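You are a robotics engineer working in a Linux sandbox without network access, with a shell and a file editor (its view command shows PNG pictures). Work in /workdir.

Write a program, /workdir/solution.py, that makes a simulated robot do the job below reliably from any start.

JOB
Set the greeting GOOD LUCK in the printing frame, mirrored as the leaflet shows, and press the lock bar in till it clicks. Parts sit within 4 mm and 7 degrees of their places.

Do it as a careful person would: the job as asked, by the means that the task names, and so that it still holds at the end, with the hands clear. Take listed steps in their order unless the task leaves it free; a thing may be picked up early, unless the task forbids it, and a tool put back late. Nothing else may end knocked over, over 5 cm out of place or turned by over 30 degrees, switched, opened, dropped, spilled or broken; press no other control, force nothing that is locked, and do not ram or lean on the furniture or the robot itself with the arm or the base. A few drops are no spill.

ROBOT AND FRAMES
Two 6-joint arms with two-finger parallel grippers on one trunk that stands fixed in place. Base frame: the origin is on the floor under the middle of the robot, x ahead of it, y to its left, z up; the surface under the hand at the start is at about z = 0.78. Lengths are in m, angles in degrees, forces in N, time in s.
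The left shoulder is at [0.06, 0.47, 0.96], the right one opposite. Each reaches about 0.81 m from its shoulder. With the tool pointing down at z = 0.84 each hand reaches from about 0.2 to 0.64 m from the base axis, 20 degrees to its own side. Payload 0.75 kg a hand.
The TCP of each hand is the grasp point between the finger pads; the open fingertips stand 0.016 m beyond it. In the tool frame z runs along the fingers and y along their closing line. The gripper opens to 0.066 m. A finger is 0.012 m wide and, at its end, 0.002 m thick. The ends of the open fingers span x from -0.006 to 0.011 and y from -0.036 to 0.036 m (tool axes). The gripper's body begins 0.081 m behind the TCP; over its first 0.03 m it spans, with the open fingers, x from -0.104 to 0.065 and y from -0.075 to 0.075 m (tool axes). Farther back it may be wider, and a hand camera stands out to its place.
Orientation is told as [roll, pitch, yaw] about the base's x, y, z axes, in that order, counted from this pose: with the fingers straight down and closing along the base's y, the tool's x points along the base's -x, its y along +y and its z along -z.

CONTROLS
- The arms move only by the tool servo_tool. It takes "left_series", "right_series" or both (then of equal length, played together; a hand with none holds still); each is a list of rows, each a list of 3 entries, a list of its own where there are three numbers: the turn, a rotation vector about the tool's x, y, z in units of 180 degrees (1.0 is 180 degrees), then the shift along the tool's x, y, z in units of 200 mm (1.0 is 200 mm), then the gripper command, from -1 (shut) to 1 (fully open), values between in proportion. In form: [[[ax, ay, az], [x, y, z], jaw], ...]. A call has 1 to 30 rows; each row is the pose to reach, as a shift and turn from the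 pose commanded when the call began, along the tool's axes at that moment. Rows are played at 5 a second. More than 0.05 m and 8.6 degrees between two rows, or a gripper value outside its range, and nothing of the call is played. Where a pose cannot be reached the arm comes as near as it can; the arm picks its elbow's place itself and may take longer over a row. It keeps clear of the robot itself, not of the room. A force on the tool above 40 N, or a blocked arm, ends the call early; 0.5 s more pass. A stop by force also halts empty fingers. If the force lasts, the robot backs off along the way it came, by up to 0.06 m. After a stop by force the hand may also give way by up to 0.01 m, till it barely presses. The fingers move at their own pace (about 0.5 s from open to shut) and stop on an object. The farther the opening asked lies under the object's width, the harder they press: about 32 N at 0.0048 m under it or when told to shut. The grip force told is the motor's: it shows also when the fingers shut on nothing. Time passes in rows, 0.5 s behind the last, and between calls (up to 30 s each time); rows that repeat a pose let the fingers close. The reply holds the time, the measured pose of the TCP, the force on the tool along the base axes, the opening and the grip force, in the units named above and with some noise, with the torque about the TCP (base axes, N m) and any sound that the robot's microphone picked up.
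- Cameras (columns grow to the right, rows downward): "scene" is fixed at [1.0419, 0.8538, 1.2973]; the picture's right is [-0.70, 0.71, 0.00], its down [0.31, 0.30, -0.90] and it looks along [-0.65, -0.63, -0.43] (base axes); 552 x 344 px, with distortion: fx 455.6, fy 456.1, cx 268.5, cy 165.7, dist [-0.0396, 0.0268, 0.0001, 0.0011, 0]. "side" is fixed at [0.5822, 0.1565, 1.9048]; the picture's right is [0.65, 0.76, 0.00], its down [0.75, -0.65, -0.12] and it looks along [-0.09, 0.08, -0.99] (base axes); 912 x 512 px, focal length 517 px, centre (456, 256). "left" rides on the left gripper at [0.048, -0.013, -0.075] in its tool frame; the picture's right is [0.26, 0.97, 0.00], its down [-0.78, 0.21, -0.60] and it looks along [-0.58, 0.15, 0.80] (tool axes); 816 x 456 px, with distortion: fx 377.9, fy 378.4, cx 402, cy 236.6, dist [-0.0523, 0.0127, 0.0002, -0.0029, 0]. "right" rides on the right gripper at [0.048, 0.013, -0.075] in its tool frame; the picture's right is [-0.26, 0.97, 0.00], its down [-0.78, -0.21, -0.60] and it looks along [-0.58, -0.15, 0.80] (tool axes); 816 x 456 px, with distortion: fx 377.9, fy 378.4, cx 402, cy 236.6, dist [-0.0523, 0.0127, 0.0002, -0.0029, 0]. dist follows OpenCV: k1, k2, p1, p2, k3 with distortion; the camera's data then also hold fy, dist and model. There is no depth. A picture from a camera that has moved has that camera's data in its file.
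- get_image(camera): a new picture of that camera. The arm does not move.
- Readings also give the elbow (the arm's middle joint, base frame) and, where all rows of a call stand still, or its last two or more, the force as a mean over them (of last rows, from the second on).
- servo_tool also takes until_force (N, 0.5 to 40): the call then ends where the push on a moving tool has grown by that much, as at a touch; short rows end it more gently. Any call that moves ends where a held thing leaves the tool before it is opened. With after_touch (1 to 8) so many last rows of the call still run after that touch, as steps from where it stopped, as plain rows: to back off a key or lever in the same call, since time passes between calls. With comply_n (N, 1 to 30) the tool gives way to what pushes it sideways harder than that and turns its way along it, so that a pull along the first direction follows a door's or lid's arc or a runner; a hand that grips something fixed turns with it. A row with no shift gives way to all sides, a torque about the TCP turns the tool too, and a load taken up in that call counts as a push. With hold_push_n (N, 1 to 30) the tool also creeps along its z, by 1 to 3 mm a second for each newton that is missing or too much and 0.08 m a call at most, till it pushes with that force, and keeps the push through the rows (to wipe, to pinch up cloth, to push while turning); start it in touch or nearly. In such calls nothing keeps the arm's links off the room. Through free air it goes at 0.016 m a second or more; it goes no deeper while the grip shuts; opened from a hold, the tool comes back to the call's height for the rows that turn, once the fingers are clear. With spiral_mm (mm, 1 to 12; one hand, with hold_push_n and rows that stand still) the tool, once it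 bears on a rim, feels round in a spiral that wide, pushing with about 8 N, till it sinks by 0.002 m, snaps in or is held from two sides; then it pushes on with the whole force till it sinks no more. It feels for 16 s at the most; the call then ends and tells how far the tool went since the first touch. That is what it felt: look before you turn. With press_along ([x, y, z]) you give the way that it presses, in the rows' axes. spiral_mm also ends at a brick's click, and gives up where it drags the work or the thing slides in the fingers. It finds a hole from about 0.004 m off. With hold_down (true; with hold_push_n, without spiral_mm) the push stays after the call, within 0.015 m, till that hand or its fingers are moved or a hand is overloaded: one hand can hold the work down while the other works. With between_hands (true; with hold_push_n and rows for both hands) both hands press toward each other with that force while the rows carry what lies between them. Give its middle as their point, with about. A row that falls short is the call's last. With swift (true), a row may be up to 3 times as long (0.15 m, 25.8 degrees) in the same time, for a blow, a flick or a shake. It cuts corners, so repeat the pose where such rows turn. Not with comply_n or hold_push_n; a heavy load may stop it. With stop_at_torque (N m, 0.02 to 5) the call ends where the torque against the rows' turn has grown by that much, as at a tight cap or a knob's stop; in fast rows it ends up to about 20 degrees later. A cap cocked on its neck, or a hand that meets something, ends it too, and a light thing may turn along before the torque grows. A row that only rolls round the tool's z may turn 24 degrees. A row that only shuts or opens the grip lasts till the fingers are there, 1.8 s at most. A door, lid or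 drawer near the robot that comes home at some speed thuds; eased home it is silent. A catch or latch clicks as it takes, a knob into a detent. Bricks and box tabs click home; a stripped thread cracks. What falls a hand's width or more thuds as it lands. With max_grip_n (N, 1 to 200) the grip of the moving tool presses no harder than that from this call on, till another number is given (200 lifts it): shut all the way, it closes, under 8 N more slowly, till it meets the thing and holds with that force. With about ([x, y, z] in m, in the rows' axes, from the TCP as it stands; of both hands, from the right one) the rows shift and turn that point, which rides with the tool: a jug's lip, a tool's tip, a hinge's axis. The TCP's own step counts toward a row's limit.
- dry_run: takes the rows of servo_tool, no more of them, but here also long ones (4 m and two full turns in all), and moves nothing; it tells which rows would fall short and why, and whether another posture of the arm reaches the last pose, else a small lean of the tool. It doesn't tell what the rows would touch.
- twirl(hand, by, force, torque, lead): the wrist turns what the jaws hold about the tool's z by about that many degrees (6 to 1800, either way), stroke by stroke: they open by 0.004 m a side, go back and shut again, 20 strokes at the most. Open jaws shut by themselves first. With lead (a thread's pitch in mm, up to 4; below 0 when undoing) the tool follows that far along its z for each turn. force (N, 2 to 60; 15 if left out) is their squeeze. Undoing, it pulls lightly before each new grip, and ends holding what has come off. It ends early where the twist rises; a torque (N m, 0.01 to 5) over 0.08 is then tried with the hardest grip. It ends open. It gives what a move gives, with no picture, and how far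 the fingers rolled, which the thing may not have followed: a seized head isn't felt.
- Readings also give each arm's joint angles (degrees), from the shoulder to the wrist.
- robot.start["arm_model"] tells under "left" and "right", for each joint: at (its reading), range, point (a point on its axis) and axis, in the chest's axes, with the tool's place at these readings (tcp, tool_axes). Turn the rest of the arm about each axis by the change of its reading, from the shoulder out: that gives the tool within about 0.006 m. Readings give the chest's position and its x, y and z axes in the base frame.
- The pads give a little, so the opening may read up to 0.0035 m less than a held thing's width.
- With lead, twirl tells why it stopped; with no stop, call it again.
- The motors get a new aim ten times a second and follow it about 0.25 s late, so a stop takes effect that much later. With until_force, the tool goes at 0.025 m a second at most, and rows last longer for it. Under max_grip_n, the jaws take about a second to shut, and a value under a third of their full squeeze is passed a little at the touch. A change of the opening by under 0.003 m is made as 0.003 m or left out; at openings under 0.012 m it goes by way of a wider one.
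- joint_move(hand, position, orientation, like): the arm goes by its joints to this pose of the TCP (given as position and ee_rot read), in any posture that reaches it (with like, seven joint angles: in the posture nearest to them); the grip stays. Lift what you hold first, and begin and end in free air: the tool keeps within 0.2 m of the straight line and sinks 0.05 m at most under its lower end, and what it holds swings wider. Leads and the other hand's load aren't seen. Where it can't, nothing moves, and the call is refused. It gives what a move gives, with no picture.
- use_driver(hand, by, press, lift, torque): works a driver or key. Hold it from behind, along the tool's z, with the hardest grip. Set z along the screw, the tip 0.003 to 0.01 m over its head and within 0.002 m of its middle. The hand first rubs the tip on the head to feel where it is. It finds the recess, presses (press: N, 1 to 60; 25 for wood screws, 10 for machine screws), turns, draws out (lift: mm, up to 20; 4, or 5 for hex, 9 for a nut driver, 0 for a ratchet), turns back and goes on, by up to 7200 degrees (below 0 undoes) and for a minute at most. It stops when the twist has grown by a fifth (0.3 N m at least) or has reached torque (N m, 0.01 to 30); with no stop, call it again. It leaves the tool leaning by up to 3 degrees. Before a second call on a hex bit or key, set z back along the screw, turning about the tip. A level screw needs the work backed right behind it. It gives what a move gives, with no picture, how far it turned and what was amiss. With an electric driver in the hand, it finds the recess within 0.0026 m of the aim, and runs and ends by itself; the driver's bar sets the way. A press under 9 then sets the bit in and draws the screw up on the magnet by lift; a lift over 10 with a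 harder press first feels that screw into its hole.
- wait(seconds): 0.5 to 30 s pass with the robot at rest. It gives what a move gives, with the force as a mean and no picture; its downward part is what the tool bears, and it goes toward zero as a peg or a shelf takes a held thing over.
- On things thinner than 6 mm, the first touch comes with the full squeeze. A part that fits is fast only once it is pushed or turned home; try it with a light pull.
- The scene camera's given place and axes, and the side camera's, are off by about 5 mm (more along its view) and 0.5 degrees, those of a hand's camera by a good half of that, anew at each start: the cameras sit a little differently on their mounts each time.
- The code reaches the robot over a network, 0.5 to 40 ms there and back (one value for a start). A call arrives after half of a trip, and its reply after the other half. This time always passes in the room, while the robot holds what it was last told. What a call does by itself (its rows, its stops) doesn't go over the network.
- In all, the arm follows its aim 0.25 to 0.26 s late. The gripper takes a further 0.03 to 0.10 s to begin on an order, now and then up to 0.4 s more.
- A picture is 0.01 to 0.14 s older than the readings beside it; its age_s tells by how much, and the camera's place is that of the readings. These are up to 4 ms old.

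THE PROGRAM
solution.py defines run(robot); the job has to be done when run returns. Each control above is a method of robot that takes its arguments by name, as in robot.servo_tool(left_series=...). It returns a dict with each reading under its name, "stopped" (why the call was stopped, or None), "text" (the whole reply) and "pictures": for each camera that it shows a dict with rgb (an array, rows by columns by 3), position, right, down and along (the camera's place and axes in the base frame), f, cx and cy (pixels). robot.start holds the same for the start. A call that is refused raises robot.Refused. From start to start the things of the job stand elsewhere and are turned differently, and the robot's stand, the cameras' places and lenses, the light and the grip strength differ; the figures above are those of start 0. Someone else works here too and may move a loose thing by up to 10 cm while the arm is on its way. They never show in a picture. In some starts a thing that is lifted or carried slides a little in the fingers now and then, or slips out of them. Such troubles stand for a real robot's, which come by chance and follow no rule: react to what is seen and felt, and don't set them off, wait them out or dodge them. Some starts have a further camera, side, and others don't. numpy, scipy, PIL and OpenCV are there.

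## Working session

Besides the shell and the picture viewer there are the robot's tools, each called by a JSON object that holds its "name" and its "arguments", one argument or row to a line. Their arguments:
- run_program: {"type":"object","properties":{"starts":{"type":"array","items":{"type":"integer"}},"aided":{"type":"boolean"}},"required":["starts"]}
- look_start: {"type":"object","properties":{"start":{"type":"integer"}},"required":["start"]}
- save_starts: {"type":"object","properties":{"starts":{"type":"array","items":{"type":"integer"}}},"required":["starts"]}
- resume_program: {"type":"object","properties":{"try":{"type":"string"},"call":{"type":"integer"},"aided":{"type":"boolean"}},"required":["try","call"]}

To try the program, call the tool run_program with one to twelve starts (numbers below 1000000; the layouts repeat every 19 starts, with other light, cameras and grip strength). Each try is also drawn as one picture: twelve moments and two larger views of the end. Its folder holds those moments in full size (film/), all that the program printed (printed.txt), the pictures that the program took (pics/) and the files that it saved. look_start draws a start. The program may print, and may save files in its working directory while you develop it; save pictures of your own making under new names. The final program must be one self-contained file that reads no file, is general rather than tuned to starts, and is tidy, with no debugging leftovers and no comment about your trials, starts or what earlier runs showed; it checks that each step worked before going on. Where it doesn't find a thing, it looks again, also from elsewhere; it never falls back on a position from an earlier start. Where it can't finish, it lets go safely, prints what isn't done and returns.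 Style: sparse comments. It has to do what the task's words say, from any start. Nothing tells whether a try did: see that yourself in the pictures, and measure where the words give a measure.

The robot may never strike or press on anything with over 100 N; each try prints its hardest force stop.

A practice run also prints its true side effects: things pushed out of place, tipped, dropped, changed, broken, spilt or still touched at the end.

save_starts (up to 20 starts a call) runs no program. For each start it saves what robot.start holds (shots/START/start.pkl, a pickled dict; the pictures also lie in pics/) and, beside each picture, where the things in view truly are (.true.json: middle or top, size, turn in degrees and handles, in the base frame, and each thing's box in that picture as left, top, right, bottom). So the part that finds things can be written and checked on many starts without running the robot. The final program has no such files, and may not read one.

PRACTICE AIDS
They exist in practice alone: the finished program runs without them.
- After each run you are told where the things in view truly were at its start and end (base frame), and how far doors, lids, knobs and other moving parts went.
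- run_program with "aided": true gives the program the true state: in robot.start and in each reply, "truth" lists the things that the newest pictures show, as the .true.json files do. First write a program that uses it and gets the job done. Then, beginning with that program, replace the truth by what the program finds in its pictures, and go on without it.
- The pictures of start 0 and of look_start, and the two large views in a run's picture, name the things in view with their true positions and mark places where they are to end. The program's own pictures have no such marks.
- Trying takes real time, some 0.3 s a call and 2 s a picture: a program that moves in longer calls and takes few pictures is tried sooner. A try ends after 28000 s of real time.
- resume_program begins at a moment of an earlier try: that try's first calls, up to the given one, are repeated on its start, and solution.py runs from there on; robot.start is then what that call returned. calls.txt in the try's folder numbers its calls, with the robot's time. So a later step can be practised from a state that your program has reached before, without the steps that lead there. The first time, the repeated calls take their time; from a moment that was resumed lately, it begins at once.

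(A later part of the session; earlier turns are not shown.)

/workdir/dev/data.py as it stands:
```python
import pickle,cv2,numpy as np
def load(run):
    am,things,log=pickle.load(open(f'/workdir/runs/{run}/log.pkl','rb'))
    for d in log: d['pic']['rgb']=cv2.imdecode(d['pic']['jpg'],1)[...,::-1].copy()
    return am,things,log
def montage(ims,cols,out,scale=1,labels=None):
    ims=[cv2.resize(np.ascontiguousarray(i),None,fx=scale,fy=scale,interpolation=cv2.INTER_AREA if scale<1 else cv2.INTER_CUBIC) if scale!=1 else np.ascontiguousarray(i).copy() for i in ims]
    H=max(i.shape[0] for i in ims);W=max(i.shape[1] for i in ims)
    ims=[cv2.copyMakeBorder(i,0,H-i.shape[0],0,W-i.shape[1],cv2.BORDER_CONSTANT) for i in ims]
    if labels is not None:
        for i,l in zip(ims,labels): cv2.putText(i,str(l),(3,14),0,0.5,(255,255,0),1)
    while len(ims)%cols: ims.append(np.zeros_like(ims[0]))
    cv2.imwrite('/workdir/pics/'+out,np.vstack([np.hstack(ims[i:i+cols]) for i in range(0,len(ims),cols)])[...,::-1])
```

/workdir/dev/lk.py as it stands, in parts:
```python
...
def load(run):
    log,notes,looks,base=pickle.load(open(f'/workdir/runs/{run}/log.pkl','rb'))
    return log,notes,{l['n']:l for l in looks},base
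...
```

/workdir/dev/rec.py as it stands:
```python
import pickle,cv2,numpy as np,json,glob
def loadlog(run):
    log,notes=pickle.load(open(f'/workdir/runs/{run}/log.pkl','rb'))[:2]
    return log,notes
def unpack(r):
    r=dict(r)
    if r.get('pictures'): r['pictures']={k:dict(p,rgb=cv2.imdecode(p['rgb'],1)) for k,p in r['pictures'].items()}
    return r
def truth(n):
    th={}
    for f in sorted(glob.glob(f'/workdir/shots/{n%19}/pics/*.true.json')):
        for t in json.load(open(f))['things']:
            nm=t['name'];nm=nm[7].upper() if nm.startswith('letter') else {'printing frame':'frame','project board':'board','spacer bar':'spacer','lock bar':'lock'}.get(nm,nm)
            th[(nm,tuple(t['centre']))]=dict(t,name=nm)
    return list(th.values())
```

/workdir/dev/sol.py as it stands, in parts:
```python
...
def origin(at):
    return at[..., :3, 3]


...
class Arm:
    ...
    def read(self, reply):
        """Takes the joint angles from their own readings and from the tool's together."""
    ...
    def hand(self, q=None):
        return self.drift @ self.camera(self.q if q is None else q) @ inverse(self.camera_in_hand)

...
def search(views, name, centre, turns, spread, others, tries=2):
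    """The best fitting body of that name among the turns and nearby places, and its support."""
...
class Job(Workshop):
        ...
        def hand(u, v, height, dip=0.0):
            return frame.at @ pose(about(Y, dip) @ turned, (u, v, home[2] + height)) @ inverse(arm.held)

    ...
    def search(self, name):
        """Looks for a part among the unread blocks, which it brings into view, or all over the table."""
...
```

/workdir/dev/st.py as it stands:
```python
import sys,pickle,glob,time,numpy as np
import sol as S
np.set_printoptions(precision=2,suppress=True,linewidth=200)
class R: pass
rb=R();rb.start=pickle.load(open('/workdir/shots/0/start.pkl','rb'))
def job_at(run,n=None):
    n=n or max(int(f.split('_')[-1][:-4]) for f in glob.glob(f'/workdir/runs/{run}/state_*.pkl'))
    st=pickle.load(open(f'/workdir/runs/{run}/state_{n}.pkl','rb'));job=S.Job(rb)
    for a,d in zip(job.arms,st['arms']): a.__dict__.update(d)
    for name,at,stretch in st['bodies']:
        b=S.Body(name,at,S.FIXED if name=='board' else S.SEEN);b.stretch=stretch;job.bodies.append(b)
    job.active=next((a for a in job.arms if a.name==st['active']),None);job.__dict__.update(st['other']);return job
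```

```bash
cd /workdir; for s in 19 27 29 33 35; do echo == $s; grep -n -m1 -B7 -A4 -E "RECOVER (the left|row)" runs/016_start$s/trace.txt | cut -c1-200; done
```

```text
== 19
89- 209   527 plan 7.9s block left axis 1 lean 36 -> 53 [312.2 115.9 799.4] -> [259.7 223.5 799.4] stage
90- 211   555   look 0.6s drift [ 1.1  1.1 -0.3  0.2  0.2 -0. ] | block [-1.4 -0.4 -1.7  2.3 -1.  -1.2] s0.81/42
91- 212   557    line 14  [ 1.1  0.6  0.1 -0.2  0.   0.1] F [-4.  5.  2.]
92- 213   559    line 18  [ 1.1  0.4  0.4 -0.1 -0.2 -0. ] F [ 2. -1.  3.]
93- 214   560    grip 0.0 -> 24.4 F 29
94- 215   562    line 32  [ 0.2 -0.8 -1.6 -0.   0.  -0.1] F [ 1. -0. -5.]
95- 215   566 TEXT left hand out of reach, approached as far as the arm can: row 18 (row 18: the arm would meet the robot's body; short by 0.008 m and 4.0 degrees)
96: 216   566 RECOVER the left arm fell short
97- 217   568    line 29  [ 5.4 -6.8  2.7  1.   5.   1.1] F [ 0. -1. -6.]
98- 229   592 stock 12s 5 board(343,5,5 T0) frame(378,4,14 T0) spacer(469,111,9 T2) lock(461,-91,18 T91) K(275,-107,20 T0) L(272,84,20 T0) Q(280,157,20 T0) T(345,158,20 T0) U(360,122,20 T0) C(336,237,
99- 229   607 TEXT left hand out of reach, approached as far as the arm can: row 13 (row 13: the arm would meet the robot's body; short by 0.009 m and 4.0 degrees)
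100- 230   607 RECOVER the left arm fell short
== 27
29-  90   204    line 5 uv [-1.6 -2.5 -0.9  0.   0.2  0.4] F [-7.  4. -3.]
30-  91   204    grip 28.6 -> 28.1 F 0
31-  92   206    line 32 uv [ 0.3 -0.3 -1.1 -0.1 -0.1  0. ] F [-1.  1. -4.]
32-  93   207    grip 66.0 -> 65.9 F 0
33-  94   207   look 0.3s drift [ 0.7 -0.1 -0.5 -0.1  0.  -0. ] | G [ 0.9 -0.1 -0.  -0.  -0.   0.2] s0.94/80 | slot [-0.1 -1.   0.  -0.   0.  -0.1]
34-  94   207 STEP
35-  94   207 plan 6.9s O left axis 0 lean 8 -> 8 [431.  103.8 800.3] -> [312.6 -12.6 799.5] stage
36:  95   219 RECOVER the left hand has no free way
37-  96   221    line 0  [ 0.3  0.4  3.  -0.1 -0.4 -0. ] F [-0. -1. -1.]
38- 107   235 stock 21s 5 board(392,-103,5 T0) frame(478,-84,14 T0) spacer(334,-274,17 T0) lock(296,-218,18 T90) Q(333,51,20 T0) T(397,50,20 T0) U(425,-208,20 T0) D(375,-4,20 T0) C(472,-208,20 T0) P(4
39- 107   235 STEP
40- 107   235 plan 7.2s O left axis 0 lean 8 -> 8 [431.  103.8 800.3] -> [312.6 -12.6 799.5] stage
== 29
103- 195   462    grip 0.0 -> 24.2 F 33
104- 196   463    line 32  [-0.1 -0.1 -0.9  0.   0.3 -0.2] F [-0.  0. -5.]
105- 196   468 TEXT left hand out of reach, approached as far as the arm can: row 18 (row 18: the arm would meet the robot's body; short by 0.002 m and 4.0 degrees)
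106- 198   468   look 0.7s drift [-0.9  0.3 -0.3 -0.1  0.  -0.1] | held [ 0.2 -0.2 -0.1 -0.  -0.5 -0.3] s0.62/24
107- 198   469 TEXT left hand out of reach, approached as far as the arm can: row 3 (row 3: the arm would meet the robot's body; short by 0.009 m and 2.0 degrees)
108- 199   469    line 29  [ 0.4  1.6 22.5  5.2 11.3  7.6] F [-1.  6.  4.]
109- 200   469 REFUSED servo_tool row 1 steps farther than a row can; nothing moved
110: 200   469 RECOVER row 1 steps farther than a row can; nothing moved
111- 201   469 REFUSED servo_tool row 1 steps farther than a row can; nothing moved
112- 201   469 RECOVER row 1 steps farther than a row can; nothing moved
113- 202   469 REFUSED servo_tool row 1 steps farther than a row can; nothing moved
114- 202   469 RECOVER row 1 steps farther than a row can; nothing moved
== 33
130- 192   380    grip 40.7 -> 42.2 F 4
131- 193   382    grip 49.7 -> 50.0 F 0
132- 194   384    line 32 uv [-2.4 -0.1 -0.6  0.   0.   0.5] F [-1.  1. -4.]
133- 195   385    grip 66.0 -> 66.0 F 0
134- 196   385   look 0.5s drift [ 0.4  0.  -0.4 -0.   0.2  0.1] | spacer [ 0.5  0.5 -0.  -0.   0.   0.5] s1.00/8 | slot [-0.1 -0.4  0.  -0.   0.   0.3]
135- 196   385 STEP
136- 196   385 plan 8.4s L left axis 0 lean 8 -> 8 [388.1 171.3 800.2] -> [293.7  -0.4 799.6] stage
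137: 197   399 RECOVER the left hand has no free way
138- 198   400    line 0  [ 0.   1.1  2.8 -0.1 -0.6  0.1] F [-1. -0.  0.]
139- 209   416 stock 10s 5 board(346,-69,5 T0) frame(346,-119,14 T0) lock(323,-297,18 T90) T(346,85,20 T0) K(255,-268,20 T0) Q(281,83,20 T0) L(388,171,20 T0) P(419,-280,20 T0) U(445,198,16 T30) block(
140- 209   416 STEP
141- 209   416 plan 7.8s L left axis 0 lean 8 -> 8 [388.1 171.3 800.2] -> [293.7  -0.4 799.6] stage
== 35
175- 261   544 plan 6.6s U left axis 1 lean 37 -> 53 [399.8 266.9 800.8] -> [326.5  87.8 799.5] stage
176- 263   573   look 0.2s drift [ 0.  -0.5 -0.4 -0.  -0.  -0. ] | U [ 0.4  0.6  0.2  0.1 -0.1  0. ] s0.57/82
177- 264   574    line 13  [-0.6 -0.8 -0.1  0.1  0.3  0. ] F [ 0. -1.  2.]
178- 265   576    line 18  [ 0.2  0.1 -0.   0.1  0.1 -0.2] F [ 1. -0.  1.]
179- 266   577    grip 0.0 -> 24.2 F 32
180- 267   579    line 32  [ 0.8  0.2 -0.7 -0.1  0.1 -0.2] F [-0.  0. -4.]
181- 268   586 TEXT left hand out of reach, approached as far as the arm can: row 1 (row 1: the arm would meet the robot's body; short by 0.006 m and 5.0 degrees)
182: 269   586 RECOVER the left arm fell short
183- 270   586 REFUSED servo_tool row 1 steps farther than a row can; nothing moved
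184- 270   586 RECOVER row 1 steps farther than a row can; nothing moved
185- 271   586 REFUSED servo_tool row 1 steps farther than a row can; nothing moved
186- 271   586 RECOVER row 1 steps farther than a row can; nothing moved
```

```bash
cd /workdir/dev && export OMP_NUM_THREADS=1 && cat > t11.py <<'E'
from st import *
import lk,re
np.set_printoptions(precision=0)
for run in sys.argv[1:]:
    log,notes,looks,base=lk.load(run);N={n['n']:n for n in notes};job=job_at(run);seen=0
    for k,(n,kw,r) in enumerate(log):
        m=re.search(r'(left|right) hand out of reach.*?row (\d+) \((.*)',r.get('text',''))
        if m and seen<4:
            seen+=1;a=job.arms[m[1]=='right'];a.read(r);nt=N.get(k+base)
            print(run,k+base,m[1],m[2],m[3][:90],len(kw[a.name+'_series']),'q',np.degrees(a.q),'hand',S.origin(a.hand())*1000,a.hand()[:3,2]*100)
            if nt: print('      from',np.degrees(nt['q0']),'to',np.degrees(nt['path'][-1]),len(nt['path']))
E
python3 t11.py 016_start19 016_start27 016_start29 016_start33 016_start35 016_start21; grep -h "TEXT" ../runs/0*/trace.txt | sed 's/[0-9.]\+/N/g' | sort | uniq -c | sort -rn | head -20
```

```text
016_start19 216 left 18 row 18: the arm would meet the robot's body; short by 0.008 m and 4.0 degrees) 20 q [-77.  27. 111.  39.  76.  36.] hand [264. 217. 841.] [ 49.  58. -65.]
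      from [-41.  35.  88. -31.  71. 126.] to [-79.  28. 114.  43.  74.  29.] 19
016_start19 230 left 13 row 13: the arm would meet the robot's body; short by 0.009 m and 4.0 degrees) 15 q [-79.  24. 116.  41.  73.  35.] hand [257. 226. 845.] [ 54.  54. -65.]
      from [-72. -17. 132.  25.  57. 110.] to [-79.  27. 114.  43.  74.  30.] 14
016_start19 244 left 12 row 12: the arm would meet the robot's body; short by 0.004 m and 2.0 degrees) 15 q [-79.  24. 117.  41.  73.  36.] hand [256. 226. 844.] [ 54.  53. -65.]
      from [-73. -20. 134.  25.  57. 109.] to [-79.  27. 114.  43.  74.  30.] 14
016_start19 258 left 13 row 13: the arm would meet the robot's body; short by 0.009 m and 4.0 degrees) 15 q [-79.  24. 116.  41.  73.  36.] hand [258. 227. 845.] [ 54.  53. -65.]
      from [-73. -20. 134.  25.  57. 109.] to [-79.  27. 114.  43.  74.  30.] 14
016_start27 110 left 15 row 15: the arm would meet the robot's body; short by 0.004 m and 5.0 degrees) 17 q [-25. -38. 145.  -7.  92. -20.] hand [113. 412. 944.] [-36.   2. -93.]
      from [-28. -29. 141.   9.  90.  47.] to [-26. -39. 146.  -8.  92. -26.] 16
016_start27 129 left 7 row 7: the arm would meet the robot's body; short by 0.003 m and 1.0 degrees) 10 q [-40. -35. 145.  -8.  93. -20.] hand [ 95. 398. 945.] [-39.  13. -91.]
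      from [-19. -27. 140.  -1.  94.  28.] to [-44. -36. 145.  -9.  92. -30.] 9
016_start27 132 left 1 row 1: the arm would meet the robot's body; short by 0.011 m and 1.0 degrees) 7 q [-39. -35. 145.  -8.  93. -15.] hand [ 97. 400. 944.] [-39.  13. -91.]
      from [-36. -35. 145.  -7.  93. -12.] to [-68. -36. 145. -17.  87. -51.] 6
016_start29 197 left 18 row 18: the arm would meet the robot's body; short by 0.002 m and 4.0 degrees) 21 q [-81.  29. 106.  47.  72.  50.] hand [266. 148. 839.] [ 64.  38. -67.]
      from [-39.  27. 104. -35.  70. 136.] to [-84.  29. 111.  55.  70.  42.] 20
016_start29 199 left 3 row 3: the arm would meet the robot's body; short by 0.009 m and 2.0 degrees) 8 q [-79.  31. 102.  41.  75.  57.] hand [265. 152. 832.] [ 55.  45. -70.]
      from [-81.  29. 106.  47.  72.  50.] to [-84.  33. 111.  56.  68.  39.] 7
016_start33 224 left 1 row 1: the arm would meet the robot's body; short by 0.004 m and 3.0 degrees) 12 q [ 10. -28. 143.   6.  94.  44.] hand [131. 505. 939.] [-50.   0. -87.]
      from [ 10. -28. 143.   6.  94.  45.] to [  6. -28. 146.  -3.  97.  -8.] 11
016_start35 269 left 1 row 1: the arm would meet the robot's body; short by 0.006 m and 5.0 degrees) 5 q [-76.  36.  94.  56.  72.  39.] hand [333. 103. 842.] [ 71.  32. -62.]
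      from [ -50.   23.  112.   46.   59. -122.] to [-77.  38.  93.  57.  72.  52.] 34
     19  N   N TEXT left hand out of reach, approached as far as the arm can: row N (row N: the arm would meet the robot's body; short by N m and N degrees)
      2  N  N TEXT left hand out of reach, approached as far as the arm can: row N (row N: the arm would meet the robot's body; short by N m and N degrees)
      1  N  N TEXT stopped in row N (left hand): the held thing left the tool; the commanded pose is now the measured one
      1  N  N TEXT heard: thud, thud
      1  N  N TEXT heard: thud
      1  N  N TEXT heard: snap
      1  N   N TEXT heard: snap
```

```bash
cd /workdir && tail -22 runs/016_start19/trace.txt | cut -c1-170; echo; sed -n '1,88p' runs/016_start19/trace.txt | grep -v -E "^ +[0-9]+ +[0-9]+    (line|grip)" | cut -c1-230
```

```text
 356   951 RECOVER the left arm fell short
 357   952    line 25  [-2.2 -1.1 10.  -0.4  4.5 -3.4] F [ 1. -4. -4.]
 369   976 stock 9s 5 board(343,5,5 T0) frame(378,4,14 T0) spacer(469,111,9 T2) lock(461,-91,18 T91) K(275,-107,20 T0) L(272,84,20 T0) Q(280,157,19 T0) T(345,158,20 T0) U
 369   989 TEXT left hand out of reach, approached as far as the arm can: row 12 (row 12: the arm would meet the robot's body; short by 0.003 m and 2.0 degrees)
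 370   989 RECOVER the left arm fell short
 371   990    line 26  [-2.  -1.5  9.4 -0.4  4.8 -3.5] F [ 1. -3. -4.]
 383  1014 stock 7s 5 board(343,5,5 T0) frame(378,4,14 T0) spacer(469,111,9 T2) lock(461,-91,18 T91) K(275,-107,20 T0) L(272,84,20 T0) Q(280,157,19 T0) T(345,158,20 T0) U
 383  1024 TEXT left hand out of reach, approached as far as the arm can: row 12 (row 12: the arm would meet the robot's body; short by 0.003 m and 2.0 degrees)
 384  1024 RECOVER the left arm fell short
 385  1026    line 27  [-2.8 -0.3  9.6 -0.1  4.7 -3.3] F [ 0. -1. -3.]
 397  1050 stock 10s 5 board(343,5,5 T0) frame(378,4,14 T0) spacer(469,111,9 T2) lock(461,-91,18 T91) K(275,-107,20 T0) L(272,84,20 T0) Q(280,157,19 T0) T(345,158,20 T0) 
 397  1062 TEXT left hand out of reach, approached as far as the arm can: row 12 (row 12: the arm would meet the robot's body; short by 0.003 m and 2.0 degrees)
 398  1062 RECOVER the left arm fell short
 399  1064    line 26  [-2.  -0.5  8.6 -0.2  4.8 -3.5] F [ 0. -2. -4.]
 403  1076 TEXT heard: thud, thud
 403  1076 TEXT stopped in row 8 (left hand): the held thing left the tool; the commanded pose is now the measured one
 404  1076 RECOVER the left arm was stopped: stopped in row 8 (left hand): the held thing left the tool; the commanded pose is now the measured one
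 404  1077 TEXT heard: thud
 405  1077    grip 5.0 -> 6.1 F 0
 406  1078    line 0  [-0.1  0.3 -1.2  0.2  0.1  0. ] F [-2.  4. -1.]
 417  1093 stock 33s 5 board(343,5,5 T0) frame(378,4,14 T0) spacer(469,111,9 T2) lock(461,-91,18 T91) K(275,-107,20 T0) L(273,84,19 T0) Q(280,157,19 T0) T(345,158,20 T0) 
 418  1124    line 0  [-0.5  1.2  1.6 -0.1 -0.2 -0.1] F [ 0. -1.  0.]

  63   127 stock 49s 26 board(343,5,5 T0) frame(378,5,14 T0) spacer(468,111,9 T2) lock(460,-90,18 T91) O(363,-146,20 T0) G(265,-235,20 T0) O(262,9,20 T0) K(275,-107,20 T0) L(273,84,20 T0) Q(280,157,20 T0) T(344,158,20 T0) U(360,12
  63   127 STEP
  63   127 plan 0.1s G right axis 1 lean 8 -> 8 [ 265.  -234.7  799.5] -> [409.1 -28.7 805. ] SLOT
  66   165   look 0.3s drift [ 0.1 -0.4 -0.1 -0.1  0.  -0. ] | G [ 0.1  0.  -0.   0.  -0.  -0.1] s0.98/84
  73   180   look 0.4s drift [ 0.6  0.9  0.3  0.1  0.1 -0. ] | frame [ 0.2 -3.5 -0.6 -0.   0.1  0.2] s0.78/96 | held [ 0.5 -0.2  0.2 -0.   0.2  0.3] s0.93/72 | slot [-7.6 -2.7 37.   0.   0.3 -0.4]
  76   184   look 0.5s drift [ 0.5  0.4 -0.4  0.1 -0.  -0. ] | fr [ 1.3  0.2 -0.3] | held [ 0.1  0.1 -0.3  0.  -0.6  0.1] s0.94/70 | slot [-4.9 -3.   3.2  0.1 -0.5  0.5]
  81   191   look 0.4s drift [0.7 0.6 0.1 0.1 0.1 0. ] | G [-0.2  1.2  0.   0.   0.   0.2] s0.67/83 | slot [-4.9 -3.9  0.   0.  -0.   0. ]
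  81   191 STEP
  81   191 plan 0.1s O right axis 1 lean 8 -> 8 [ 362.4 -146.5  799.6] -> [408.8 -10.2 804.4] SLOT
  84   201   look 0.4s drift [ 0.8 -0.3  0.4 -0.1  0.1  0. ] | fr [-0.9  0.5 -0.7] | O [ 0.4  0.5 -0.   0.  -0.  -0.5] s0.92/83
  91   218   look 0.5s drift [ 0.6 -0.7 -0.3 -0.1  0.1  0. ] | frame [-0.5  1.  -0.1 -0.   0.   0.5] s0.77/128 | held [ 0.  -0.  -1.1  0.2 -0.5 -0. ] s0.96/70 | slot [-6.7 -1.1 38.1 -0.1 -0.2  0.2]
  94   222   look 0.5s drift [ 0.3  0.4 -0.3  0.1 -0.1 -0. ] | fr [-1.2  0.2  0. ] | held [ 0.  -0.  -0.1  0.1 -0.   0. ] s0.97/70 | slot [-9.4 -2.6  6.3 -0.   0.3  1. ]
  99   229   look 0.4s drift [ 0.6  0.5  0.1 -0.   0.1 -0. ] | O [ 0.1  0.1  1.9 -0.5 -1.   0.3] s1.00/77 | slot [-0.9 -0.4  1.7  1.  -0.6  1. ]
  99   229 STEP
  99   229 plan 0.1s O left axis 1 lean 8 -> 8 [261.    9.3 799.6] -> [408.5  15.8 804.4] SLOT
 102   239   look 0.6s drift [-0.1 -0.4  0.4  0.1  0.1 -0. ] | O [ 0.   0.  -0.1 -0.  -0.  -0. ] s0.00/78
 102   239 RECOVER the O is not where it was
 114   258 stock 17s 5 board(343,5,5 T0) frame(378,5,14 T0) spacer(468,111,9 T2) lock(460,-91,18 T91) K(275,-108,19 T0) L(273,84,19 T0) Q(280,157,20 T0) T(344,158,20 T0) U(360,123,20 T0) C(336,237,20 T0) P(415,-207,20 T0) block(48
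 114   258 STEP
 114   258 plan 0.1s O left axis 1 lean 8 -> 8 [283.2 -37.7 799.5] -> [408.6  16.3 804.7] SLOT
 116   280   look 0.4s drift [ 0.5 -0.4  0.3 -0.   0.2 -0. ] | O [ 0.6  0.   0.   0.1  0.  -0. ] s0.64/81
 122   289   look 0.5s drift [ 0.2 -0.1  0.2  0.1  0.1  0. ] | frame [-0.2 -0.4 -0.   0.   0.1  0.1] s0.77/111 | held [ 0.4  0.1  0.5 -0.3 -1.1  0.2] s0.94/69 | slot [-3.1 -1.5 36.3  0.4 -0.9 -0.3]
 125   293   look 0.7s drift [ 0.3 -0.  -0.3  0.1  0.1  0. ] | held [-0.   0.1  0.1 -0.2 -0.2  0.1] s0.91/69 | slot [-2.8 -1.4  0.8  0.5 -0.2  0. ]
 130   299   look 0.6s drift [ 0.4  0.2 -0.2  0.1  0.2  0.1] | O [-0.5  0.6 -0.   0.   0.2 -0.2] s0.75/81 | slot [-0.7 -0.5  0.  -0.  -0.  -0.1]
 130   299 STEP
 141   324 stock 6s 5 board(343,5,5 T0) frame(378,5,14 T0) spacer(468,112,9 T2) lock(461,-91,18 T91) K(275,-107,20 T0) L(273,84,20 T0) Q(280,157,20 T0) T(344,158,20 T0) U(360,123,20 T0) C(336,237,20 T0) P(415,-207,20 T0) G(405,-24
 141   324 plan 24.2s block left axis 2 lean 16 -> 15 [482.5  31.2 791.2] -> [259.7 223.5 800. ] stage
 144   363   look 0.6s drift [ 2.1  0.  -0.9  0.1  0.1  0. ] | block [ 0.6 -0.   1.   0.5 -2.5 -0.3] s0.84/46
 151   376   look 0.5s drift [ 0.1 -0.2 -0.7 -0.   0.1 -0. ] | held [ 0.7 -0.2  0.5 -1.  -0.2  0.6] s0.89/28
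 166   400 stock 6s 5 board(343,5,5 T0) frame(379,4,14 T0) spacer(469,112,8 T2) lock(461,-91,18 T91) K(275,-107,20 T0) L(273,84,20 T0) Q(280,157,20 T0) T(345,158,20 T0) U(360,122,20 T0) C(336,237,20 T0) P(415,-207,20 T0) G(405,-24
 166   400 STEP
 176   424 stock 4s 5 board(343,5,5 T0) frame(379,4,14 T0) spacer(469,112,8 T2) lock(461,-91,18 T91) K(275,-107,20 T0) L(273,84,20 T0) Q(280,157,20 T0) T(345,158,20 T0) U(360,122,20 T0) C(336,237,20 T0) P(415,-207,20 T0) G(405,-24
 176   424 plan 23.7s block left axis 1 lean 1 -> 1 [258.  225.6 800.2] -> [311.6 114.3 799.1] stage
 178   456   look 0.3s drift [-0.2  0.7 -0.4 -0.   0.2 -0. ] | block [ 0.2 -1.2 -2.6  0.6  2.8 -1. ] s0.64/42
 184   468   look 0.7s drift [ 0.6 -0.4 -0.   0.1  0.2 -0.1] | held [-0.1  0.4 -0.3 -0.2  0.2  0.1] s0.84/31
 199   491 stock 17s 5 board(343,5,5 T0) frame(378,5,14 T0) spacer(469,111,9 T2) lock(461,-91,18 T91) K(275,-107,20 T0) L(273,84,20 T0) Q(280,157,20 T0) T(345,158,20 T0) U(360,122,20 T0) C(336,237,20 T0) P(415,-207,20 T0) G(404,-2
 199   491 STEP
 209   527 stock 16s 5 board(343,5,5 T0) frame(378,5,14 T0) spacer(469,111,9 T2) lock(461,-91,18 T91) K(275,-107,20 T0) L(273,84,20 T0) Q(280,157,20 T0) T(345,158,20 T0) U(360,122,20 T0) C(336,237,20 T0) P(415,-207,20 T0) G(404,-2
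```

```bash
cd /workdir && grep -v -E "^ +[0-9]+ +[0-9]+    (line|grip)|STEP" runs/016_start21/trace.txt | sed 's/look [0-9.]*s drift \[[^]]*\]/L/; s/  */ /g' | cut -c1-200
```

```text
 63 131 stock 66s 26 board(444,37,5 T0) frame(478,-8,14 T0) spacer(372,99,17 T0) lock(435,-183,19 T90) K(376,-14,20 T0) O(542,112,20 T0) O(416,147,20 T0) D(467,-132,20 T0) T(449,190,20 T0) Q(385,190,2
 63 131 SHIFT [478.2 -8.4 794.1]
 66 171 L | frame [ 0.2 0.4 -0.2 0.1 -0.1 -0. ] s0.95/107
 75 185 L | frame [-1.3 0.9 0. -0. 0. 0.6] s0.96/109
 75 185 SHIFTED [449.4 -40.4 793.9] False
 86 206 stock 6s 5 board(444,37,5 T0) frame(449,-40,14 T0) spacer(372,99,17 T0) lock(436,-183,18 T90) K(376,-14,20 T0) O(542,112,20 T0) O(416,147,20 T0) D(467,-133,20 T0) T(449,190,20 T0) Q(385,190,20
 86 206 plan 14.4s block right axis 1 lean 21 -> 23 [ 586.3 -124.1 793.7] -> [ 363.8 -183.3 800.6] stage
 88 230 L | block [ 1.1 0.3 -0.6 1.8 -0.3 -0.5] s0.91/18
 96 246 L | held [-0.4 0. -0. 0. 0. -0.1] s0.00/8
 111 271 stock 4s 5 board(444,37,5 T0) frame(450,-40,14 T0) spacer(372,99,17 T0) lock(436,-183,18 T90) K(376,-14,20 T0) O(542,112,20 T0) O(416,147,20 T0) D(467,-133,20 T0) T(449,190,20 T0) Q(385,190,2
 121 295 stock 6s 5 board(444,37,5 T0) frame(450,-40,14 T0) spacer(372,99,17 T0) lock(436,-183,18 T90) K(376,-14,20 T0) O(542,112,20 T0) O(416,147,20 T0) D(467,-133,20 T0) T(449,190,20 T0) Q(385,190,2
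 121 295 plan 5.2s block right axis 0 lean 38 -> 53 [ 362.9 -183.1 801.6] -> [ 363.8 -183.3 799.8] stage
 123 310 L | block [-0.3 -0.2 -0.6 -0. -0.1 -0.2] s0.33/30
 129 322 L | held [-0.9 0.2 -0.3 -0.1 0.7 0. ] s0.52/27
 145 354 stock 6s 5 board(444,37,5 T0) frame(450,-40,14 T0) spacer(372,99,17 T0) lock(436,-183,18 T90) K(376,-14,20 T0) O(542,112,20 T0) O(416,147,20 T0) D(467,-132,20 T0) T(449,190,20 T0) Q(385,190,2
 185 436 stock 66s 18 board(444,37,5 T0) frame(449,-41,14 T0) spacer(372,99,17 T0) lock(436,-184,18 T90) K(376,-14,20 T0) O(542,113,19 T0) O(416,147,19 T0) D(467,-133,20 T0) T(449,190,19 T0) Q(385,190
 196 488 stock 6s 5 board(444,37,5 T0) frame(449,-41,14 T0) spacer(372,99,17 T0) lock(436,-184,18 T90) K(376,-14,20 T0) O(542,113,19 T0) O(416,147,19 T0) D(467,-133,20 T0) T(449,190,19 T0) Q(385,190,2
 196 488 plan 4.9s block right axis 0 lean 38 -> 53 [ 362.3 -182.1 800.4] -> [ 363.8 -183.3 801.5] stage
 198 503 L | block [-0.3 -0.4 0.1 -0. -0. -0.5] s0.45/30
 204 514 L | held [ 0.4 -0.1 0.3 -0.1 1.5 -0.1] s0.85/26
 220 546 stock 3s 5 board(444,37,5 T0) frame(450,-40,14 T0) spacer(372,99,17 T0) lock(436,-183,18 T90) K(376,-14,20 T0) O(542,113,19 T0) O(416,147,19 T0) D(467,-132,20 T0) T(449,190,19 T0) Q(385,190,2
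 260 624 stock 60s 18 board(444,37,5 T0) frame(449,-41,14 T0) spacer(372,99,17 T0) lock(436,-184,18 T90) K(376,-14,20 T0) O(542,113,19 T0) O(415,147,19 T0) D(467,-133,20 T0) T(449,190,19 T0) Q(385,190
 271 676 stock 3s 5 board(444,37,5 T0) frame(449,-41,14 T0) spacer(372,99,17 T0) lock(436,-184,18 T90) K(376,-14,20 T0) O(542,113,19 T0) O(415,147,19 T0) D(467,-133,20 T0) T(449,190,19 T0) Q(385,190,1
 271 676 plan 5.4s block right axis 0 lean 37 -> 53 [ 364.3 -182.4 801.5] -> [ 363.8 -183.3 799.6] stage
 273 689 L | block [ 0.3 -0.9 1.1 -0.7 -3.7 -1.9] s0.88/42
 280 701 L | held [-0.3 0.1 -0.3 -0. -0.8 -0. ] s0.92/25
 296 733 stock 2s 5 board(444,37,5 T0) frame(450,-40,14 T0) spacer(372,99,17 T0) lock(436,-183,18 T90) K(376,-14,20 T0) O(542,113,19 T0) O(415,147,19 T0) D(467,-132,20 T0) T(449,190,19 T0) Q(385,190,1
 296 733 plan 0.1s G right axis 1 lean 8 -> 7 [ 364.2 -183. 800. ] -> [419.7 -5. 804.4] SLOT
 298 738 L | G [ 0.2 -0.1 -0.4 -0. -0. 0.1] s0.98/81
 304 750 L | frame [-0.1 -0.4 -0. 0. 0. -0.1] s0.79/199 | held [-0.1 -0.1 -0.2 0.3 -0.3 0.1] s0.94/70 | slot [-1.1 -1.9 37.4 0.2 0.2 -0. ]
 309 757 L | held [-0.1 -0.1 -0. 0.3 -0.7 0.1] s0.93/71 | slot [-1.6 -1.5 3.1 0.5 0.8 -0. ]
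 314 762 L | G [0.6 0.4 0.2 0. 0. 0.5] s0.77/77 | slot [-0.4 -0.4 0. -0. -0. 0.3]
 314 762 plan 0.1s O left axis 1 lean 15 -> 15 [415.5 147.1 799.5] -> [419. -27.7 804.5] SLOT
 317 772 L | O [ 0. -0.1 -0. 0. -0. -0.2] s0.85/81
 323 782 L | frame [ 0.2 -0.6 0. -0. -0. -0.1] s0.79/109 | held [ 0.2 -0. -0.2 0. 0.3 -0.1] s0.97/68 | slot [-2.6 -2.4 35.8 0.1 0.3 0.2]
 327 787 L | held [ 0.1 -0. -0. 0. 0.2 0.1] s0.96/68 | slot [-2.8 -3. 3.4 -0.1 0.3 -0.6]
 332 793 L | O [ 0.3 -0.5 0.2 -0.1 -0. 0.3] s0.49/67 | slot [-0.9 -0.5 0. -0. 0. 0.4]
 332 793 plan 0.1s O left axis 1 lean 15 -> 15 [542.6 112.4 799.5] -> [418.9 -50.9 804.6] SLOT
 334 797 L | O [-0.6 0.1 -0. 0. 0. 0.2] s0.95/75
 340 807 L | frame [0.2 0.2 0. 0. 0. 0.2] s0.90/109 | held [-0.1 -0. 0.5 0. -0.5 -0.1] s0.96/67 | slot [-4. -2.8 35.4 -0. -0.2 0.3]
 343 811 L | held [-0. 0. 0.1 -0. 0.1 0.1] s0.98/67 | slot [-1.9 -2.6 0.7 -0.1 0.1 0.1]
 348 817 L | O [ 0.5 -0.6 0.2 -0. -0. 0.1] s0.57/67 | slot [-1.1 -0.5 0. -0. 0. 0.1]
 348 817 plan 0.1s D right axis 1 lean 1 -> 1 [ 467.2 -133.2 799.6] -> [418.6 -73.4 804.6] SLOT
 351 828 L | D [-0.4 0.4 -0. -0. -0. -0.5] s0.95/99
 357 836 L | frame [ 0.4 -0.2 0. -0. 0. 0.2] s0.95/101 | held [-0.1 -0.1 -0.4 0.2 -0.8 0.3] s0.95/74 | slot [-2.7 -0. 36.6 0.2 0.7 -0.5]
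 363 844 L | held [ 0.2 0. -0.2 -0.1 0.1 0.3] s0.96/57 | slot [-0.7 -0.8 0.4 0.4 0.2 -0.3]
 368 850 L | D [ 0.5 0.3 0.2 -0. -0. -0.3] s0.64/73 | slot [-0.5 -0.2 0. 0. -0. -0.2]
 368 850 plan 0.1s spacer left axis 1 lean 23 -> 23 [372. 99.4 796.9] -> [439.2 -40. 802. ] SLOT
 371 860 L | spacer [ 0. -0.2 0. -0. -0. 0.2] s0.93/41
 377 869 L | frame [ 0.2 -0.1 0. -0. -0. -0.2] s0.92/86 | held [-0. 0.1 0. -0. 0.2 -0.1] s0.92/26 | slot [ -1.3 -10.6 35.1 0.1 0.1 0.5]
 382 877 L | held [ 0.2 -0.1 0. 0. -0.4 0.1] s1.00/26 | slot [ -0.5 -11.7 3.9 -0.5 -0. -0.2]
 386 882 L | spacer [ 0.2 0.1 0.5 1. -3.8 -1. ] s0.76/91 | slot [ -0.5 -12. 0.4 -3.8 -1. -0.8]
 388 884 L | spacer [-0.1 0.4 0.2 -1. 0.3 0.3] s0.98/58 | slot [ -0.2 -12. 0.6 -3.6 -0. -0.6]
 398 897 L | spacer [ 0.9 0.1 -0. -0. -0. 0.1] s0.85/41 | slot [ 0. -0.9 0. -0. -0. 0.2]
 398 897 plan 8.3s L left axis 0 lean 8 -> 8 [499.6 121.9 799.5] -> [394.8 256.6 799.4] stage
 401 917 L | fr [-1.5 -0.3 0.1] | L [ 0.6 -0.4 -0. -0. 0. -0.4] s0.98/60
 407 929 L | held [-0.2 0.2 -0.6 0.2 0.3 -0.1] s0.85/46
 413 936 L | L [-0.3 0.2 -0. -0. 0. 0.1] s0.93/60
 413 936 plan 0.1s L left axis 1 lean 15 -> 15 [394.7 257. 799.4] -> [460.3 -5.2 804.3] SLOT
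 415 941 L | L [-0.1 -0.2 0. 0. 0. 0.1] s0.97/58
 421 952 L | frame [-0.4 1.4 0. 0. -0. -0.1] s0.87/70 | held [ 0.2 -0.1 -0.5 -0. 0.5 -0.1] s0.98/56 | slot [-2.1 -3.9 36.4 -0.1 0.3 0.3]
 426 958 L | held [ 0.2 -0. -0.2 0. 0.1 0.1] s1.00/56 | slot [-1.7 -3.6 5. -0.2 0. 0.1]
 431 964 L | fr [0.6 1.7 2.5] | L [ 3.3 -0.1 -0.1 -0. -0.1 -1.8] s0.97/58 | slot [-1.4 -8. 0. 0. 0. -4.3]
 431 964 plan 5.4s U left axis 1 lean 1 -> 1 [473.7 250.7 799.3] -> [364.3 36.7 799.5] stage
 433 976 L | U [-0.5 0.1 -0.1 1.2 2.4 0.1] s0.92/88
 439 987 L | held [-0.5 -0.1 -0.1 -0.1 -0.7 0.2] s0.82/76
 445 996 L | fr [0.2 1. 0.1] | U [-1.5 0.5 0. -0. 0. -0.1] s0.82/93
 445 996 plan 0.1s U right axis 1 lean 15 -> 15 [363.4 37. 799.5] -> [455.4 -24.5 804.4] SLOT
 449 1011 L | U [ 0.8 0.6 -0.1 3.2 -3.9 0.1] s0.87/82
 456 1029 L | frame [ 0. 0.3 -0.1 0. -0. 0.4] s0.88/116 | held [-0.1 -0. -0.1 -0.2 -0.3 0.2] s0.84/74 | slot [-4.5 -0.8 35. -0.2 0.2 -0.5]
 461 1035 L | held [-0.2 0. 0.2 -0.1 -0.5 0.1] s0.86/73 | slot [-5.1 -1.8 5.9 -0.1 0.6 -0.2]
 466 1041 L | U [-0.2 0.5 0.3 5.4 1.3 -1.1] s0.99/76 | slot [ 0.4 -0.6 0.5 1.1 -5.4 -1. ]
 466 1041 plan 6.0s C left axis 0 lean 26 -> 38 [566.6 253.6 795.8] -> [364.3 36.7 799.5] stage
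 469 1059 L | C [-0.2 -0.5 -0.4 0.6 0.1 0. ] s0.95/85
 475 1069 L | held [-1.1 -0.1 1.6 0. -0.3 -0.2] s0.85/60
 481 1076 L | C [ 0.3 -0.1 0. -0. 0. -0.1] s0.89/47
 481 1076 plan 0.1s C right axis 1 lean 8 -> 8 [365.5 36.3 799.5] -> [456.1 -46.9 804.4] SLOT
 485 1090 L | C [ 0.1 0.1 -0. 0. -0. -0.1] s0.99/72
 491 1100 L | frame [-0.3 0.3 -0. 0. 0. 0. ] s0.83/86 | held [-0.2 -0.1 -0.2 0.3 -0.1 -0. ] s0.96/56 | slot [-3.7 -1.5 37.1 0.3 0.1 -0.1]
 494 1104 L | held [ 0.1 0.1 -0.2 0. -0.4 -0.1] s0.92/49 | slot [-3.2 -2.5 7.7 0. 0.4 0.3]
 499 1110 L | C [ 0.6 1. -0.1 -0. -0.1 0. ] s0.62/60 | slot [-0.4 -1.2 0. -0. -0. 0. ]
 499 1110 plan 5.9s K right axis 0 lean 8 -> 8 [372.1 -13.3 799.5] -> [ 363.9 -133.3 799.6] stage
 502 1128 L | K [ 0.4 -0.5 0. 0. -0. 0.3] s0.95/78 | slot [ 59.2 82.2 -4.8 -0. 0. -167.2]
 509 1145 L | held [ 0.3 -0.1 0.2 0.2 0.1 0.1] s0.97/73
 515 1153 L | K [-0.5 0.2 -0. -0. 0. -0.1] s0.99/85
 515 1153 plan 0.1s K right axis 1 lean 8 -> 8 [ 362.2 -132. 799.6] -> [456.4 -70.6 804.4] SLOT
 518 1164 L | K [-0.3 0.1 -0. 0. -0. -0.2] s0.94/78
 525 1182 L | frame [-0.1 -0. -0. -0. -0. 0.2] s0.89/76 | held [-0.2 -0.1 -0.4 0.2 -0.2 -0.2] s1.00/71 | slot [-2.5 -2.1 37.6 0.1 0.1 0.4]
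 529 1188 L | held [ 0.2 0.1 -0.4 0. 0.1 0.1] s0.97/59 | slot [-0. -1.2 5. 0.2 0. 0.3]
 534 1194 L | K [ 1. -0.9 -0.2 0. -0. -0.7] s0.39/75 | slot [-0.9 -1.7 0. 0. -0. -0.7]
 534 1194 plan 26.3s lock right axis 2 lean 1 -> 1 [ 435.4 -183.3 798. ] -> [ 383.8 -153.4 798. ] stage
 536 1225 L | lock [ 1.4 -0.2 -1.6 0.1 -0.8 0. ] s0.80/96
 542 1236 L | held [-0.4 -0.4 0.2 0.2 0.2 -0.1] s0.76/108
 548 1244 L | lock [ 0.5 0.5 -3.2 1.4 -0.9 -0.3] s0.81/97
 548 1244 RECOVER there is no way to move the U
 561 1272 stock 19s 5 board(444,37,5 T0) frame(445,-39,14 T0) T(449,190,19 T0) Q(385,189,19 T0) P(513,-177,20 T0) G(414,-5,25 T0) O(414,-28,25 T0) O(415,-51,25 T0) D(416,-74,25 T0) spacer(436,-39,22 T
 561 1272 RECOVER there is no way to move the U
 575 1320 stock 21s 5 board(444,37,5 T0) frame(445,-39,14 T0) T(449,190,19 T0) Q(385,189,19 T0) P(513,-177,20 T0) G(414,-5,25 T0) O(414,-28,24 T0) O(415,-51,24 T0) D(416,-74,25 T0) spacer(436,-39,21 T
 575 1320 plan 13.9s lock right axis 0 lean 38 -> 53 [ 383.1 -152.9 794.8] -> [ 383.8 -153.4 794.6] stage
 578 1358 L | lock [-0.4 -1.7 2.3 -0.7 3.9 -0.8] s0.77/123
 586 1373 L | held [-0.6 0.3 -0.8 0.1 -2.5 0. ] s0.86/71
 592 1381 L | lock [ 0.4 0.2 0. -0. 0. -0. ] s0.85/117
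 592 1381 RECOVER there is no way to move the L
 606 1412 stock 20s 5 board(444,37,5 T0) frame(445,-39,14 T0) T(449,190,19 T0) Q(385,189,19 T0) P(513,-177,20 T0) G(413,-5,24 T0) O(414,-28,24 T0) O(415,-51,24 T0) D(415,-74,24 T0) spacer(436,-39,22 T
 606 1412 plan 0.2s lock right axis 0 lean 8 -> 8 [ 383. -153.8 794.6] -> [477. -37.6 799.3] SLOT
 609 1440 L | lock [-0.2 0.1 -0. -0. -0. -0.3] s0.73/132
 615 1450 L | frame [-0.2 -0.1 -0. -0. 0. 0.3] s0.90/68 | held [-0.7 0. -0.5 -0. -4. -0.1] s0.83/100 | slot [ -2.8 -12.4 36.2 -3.8 0.2 0.2]
 615 1450 RECOVER the lock has slipped in the fingers
 628 1473 stock 13s 5 board(444,37,5 T0) frame(445,-39,14 T0) T(449,190,19 T0) Q(385,189,19 T0) P(512,-177,20 T0) G(413,-5,24 T0) O(414,-28,24 T0) O(415,-52,24 T0) D(415,-74,24 T0) spacer(436,-39,22 T
 631 1493 L | held [ 0. 0. -0.2 -0.2 0.1 0.1] s0.76/99
 637 1502 L | fr [-0.3 -1.3 0. ] | lock [ 0.6 0.1 0. -0. 0. -0. ] s0.67/126
 637 1502 plan 0.2s lock right axis 0 lean 8 -> 8 [ 364.2 -103.7 794.6] -> [477.4 -38. 799.4] SLOT
 639 1504 L | lock [ 0.4 -0.1 0. 0. -0. -0.1] s0.77/132
 645 1514 L | frame [ 0.1 -0.1 -0.1 0. 0. -0. ] s0.91/70 | held [-0.4 -0. -0.4 0. -4.4 0.3] s0.81/94 | slot [ -2.8 -11.8 36.8 -4.2 0. -0.4]
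 645 1514 RECOVER the lock has slipped in the fingers
 658 1537 stock 7s 5 board(444,37,5 T0) frame(445,-39,14 T0) T(449,190,19 T0) Q(385,189,19 T0) P(512,-178,20 T0) G(413,-5,24 T0) O(414,-28,24 T0) O(415,-51,24 T0) D(415,-74,24 T0) spacer(436,-39,22 T0
 661 1552 L | held [-0.3 -0. 1.1 -0. -1. -0.1] s0.70/95
 667 1560 L | lock [-0.9 -0.3 0. -0. 0. 0.2] s0.61/126
 667 1560 plan 0.1s lock right axis 0 lean 8 -> 8 [ 362.9 -104. 794.6] -> [476.2 -37.6 799.6] SLOT
 669 1562 L | lock [-0.2 0.1 0.3 -0.1 -2.7 -0.2] s0.81/132
 675 1572 L | frame [ 1.9 -0.4 -0.2 0. 0. -0.1] s0.93/69 | held [ 0.1 0. 1.2 0.1 -1.9 0.2] s0.86/98 | slot [-2.2 -9.5 34.7 -2.1 0. 0. ]
 681 1582 L | held [ 0. -0.1 0.7 -1. 5.4 0.6] s0.83/30 | slot [ 0. -1.8 2.2 5.7 -0.5 -0.5]
 682 1584 push 10 [-1. -0.6 -2.2 -0.1 0.1 0.1] [-5.5, -5.0, 10.3]
 683 1585 push 14 [-0.9 -0.6 -2.3 -0.1 0.1 0.1] [-3.5, -2.9, 14.9]
 684 1586 push 18 [-1. -0.6 -2.4 -0.3 0.2 0.1] [0.3, 1.8, 19.3]
 684 1587 TEXT heard: snap
 685 1587 push 22 [-0.3 -0.6 -3.3 -0.2 0. 0.1] [8.2, 8.9, 23.1]
 686 1588 push 0 [-0.2 0.2 -0. 0.1 -0.1 -0. ] [9.7, 10.0, 4.2]
 690 1591 L | lock [-0. -0.6 -0. -0. 0. 0.3] s0.82/50 | slot [ 0. -1.6 0. 0. -0. 0.6]
```

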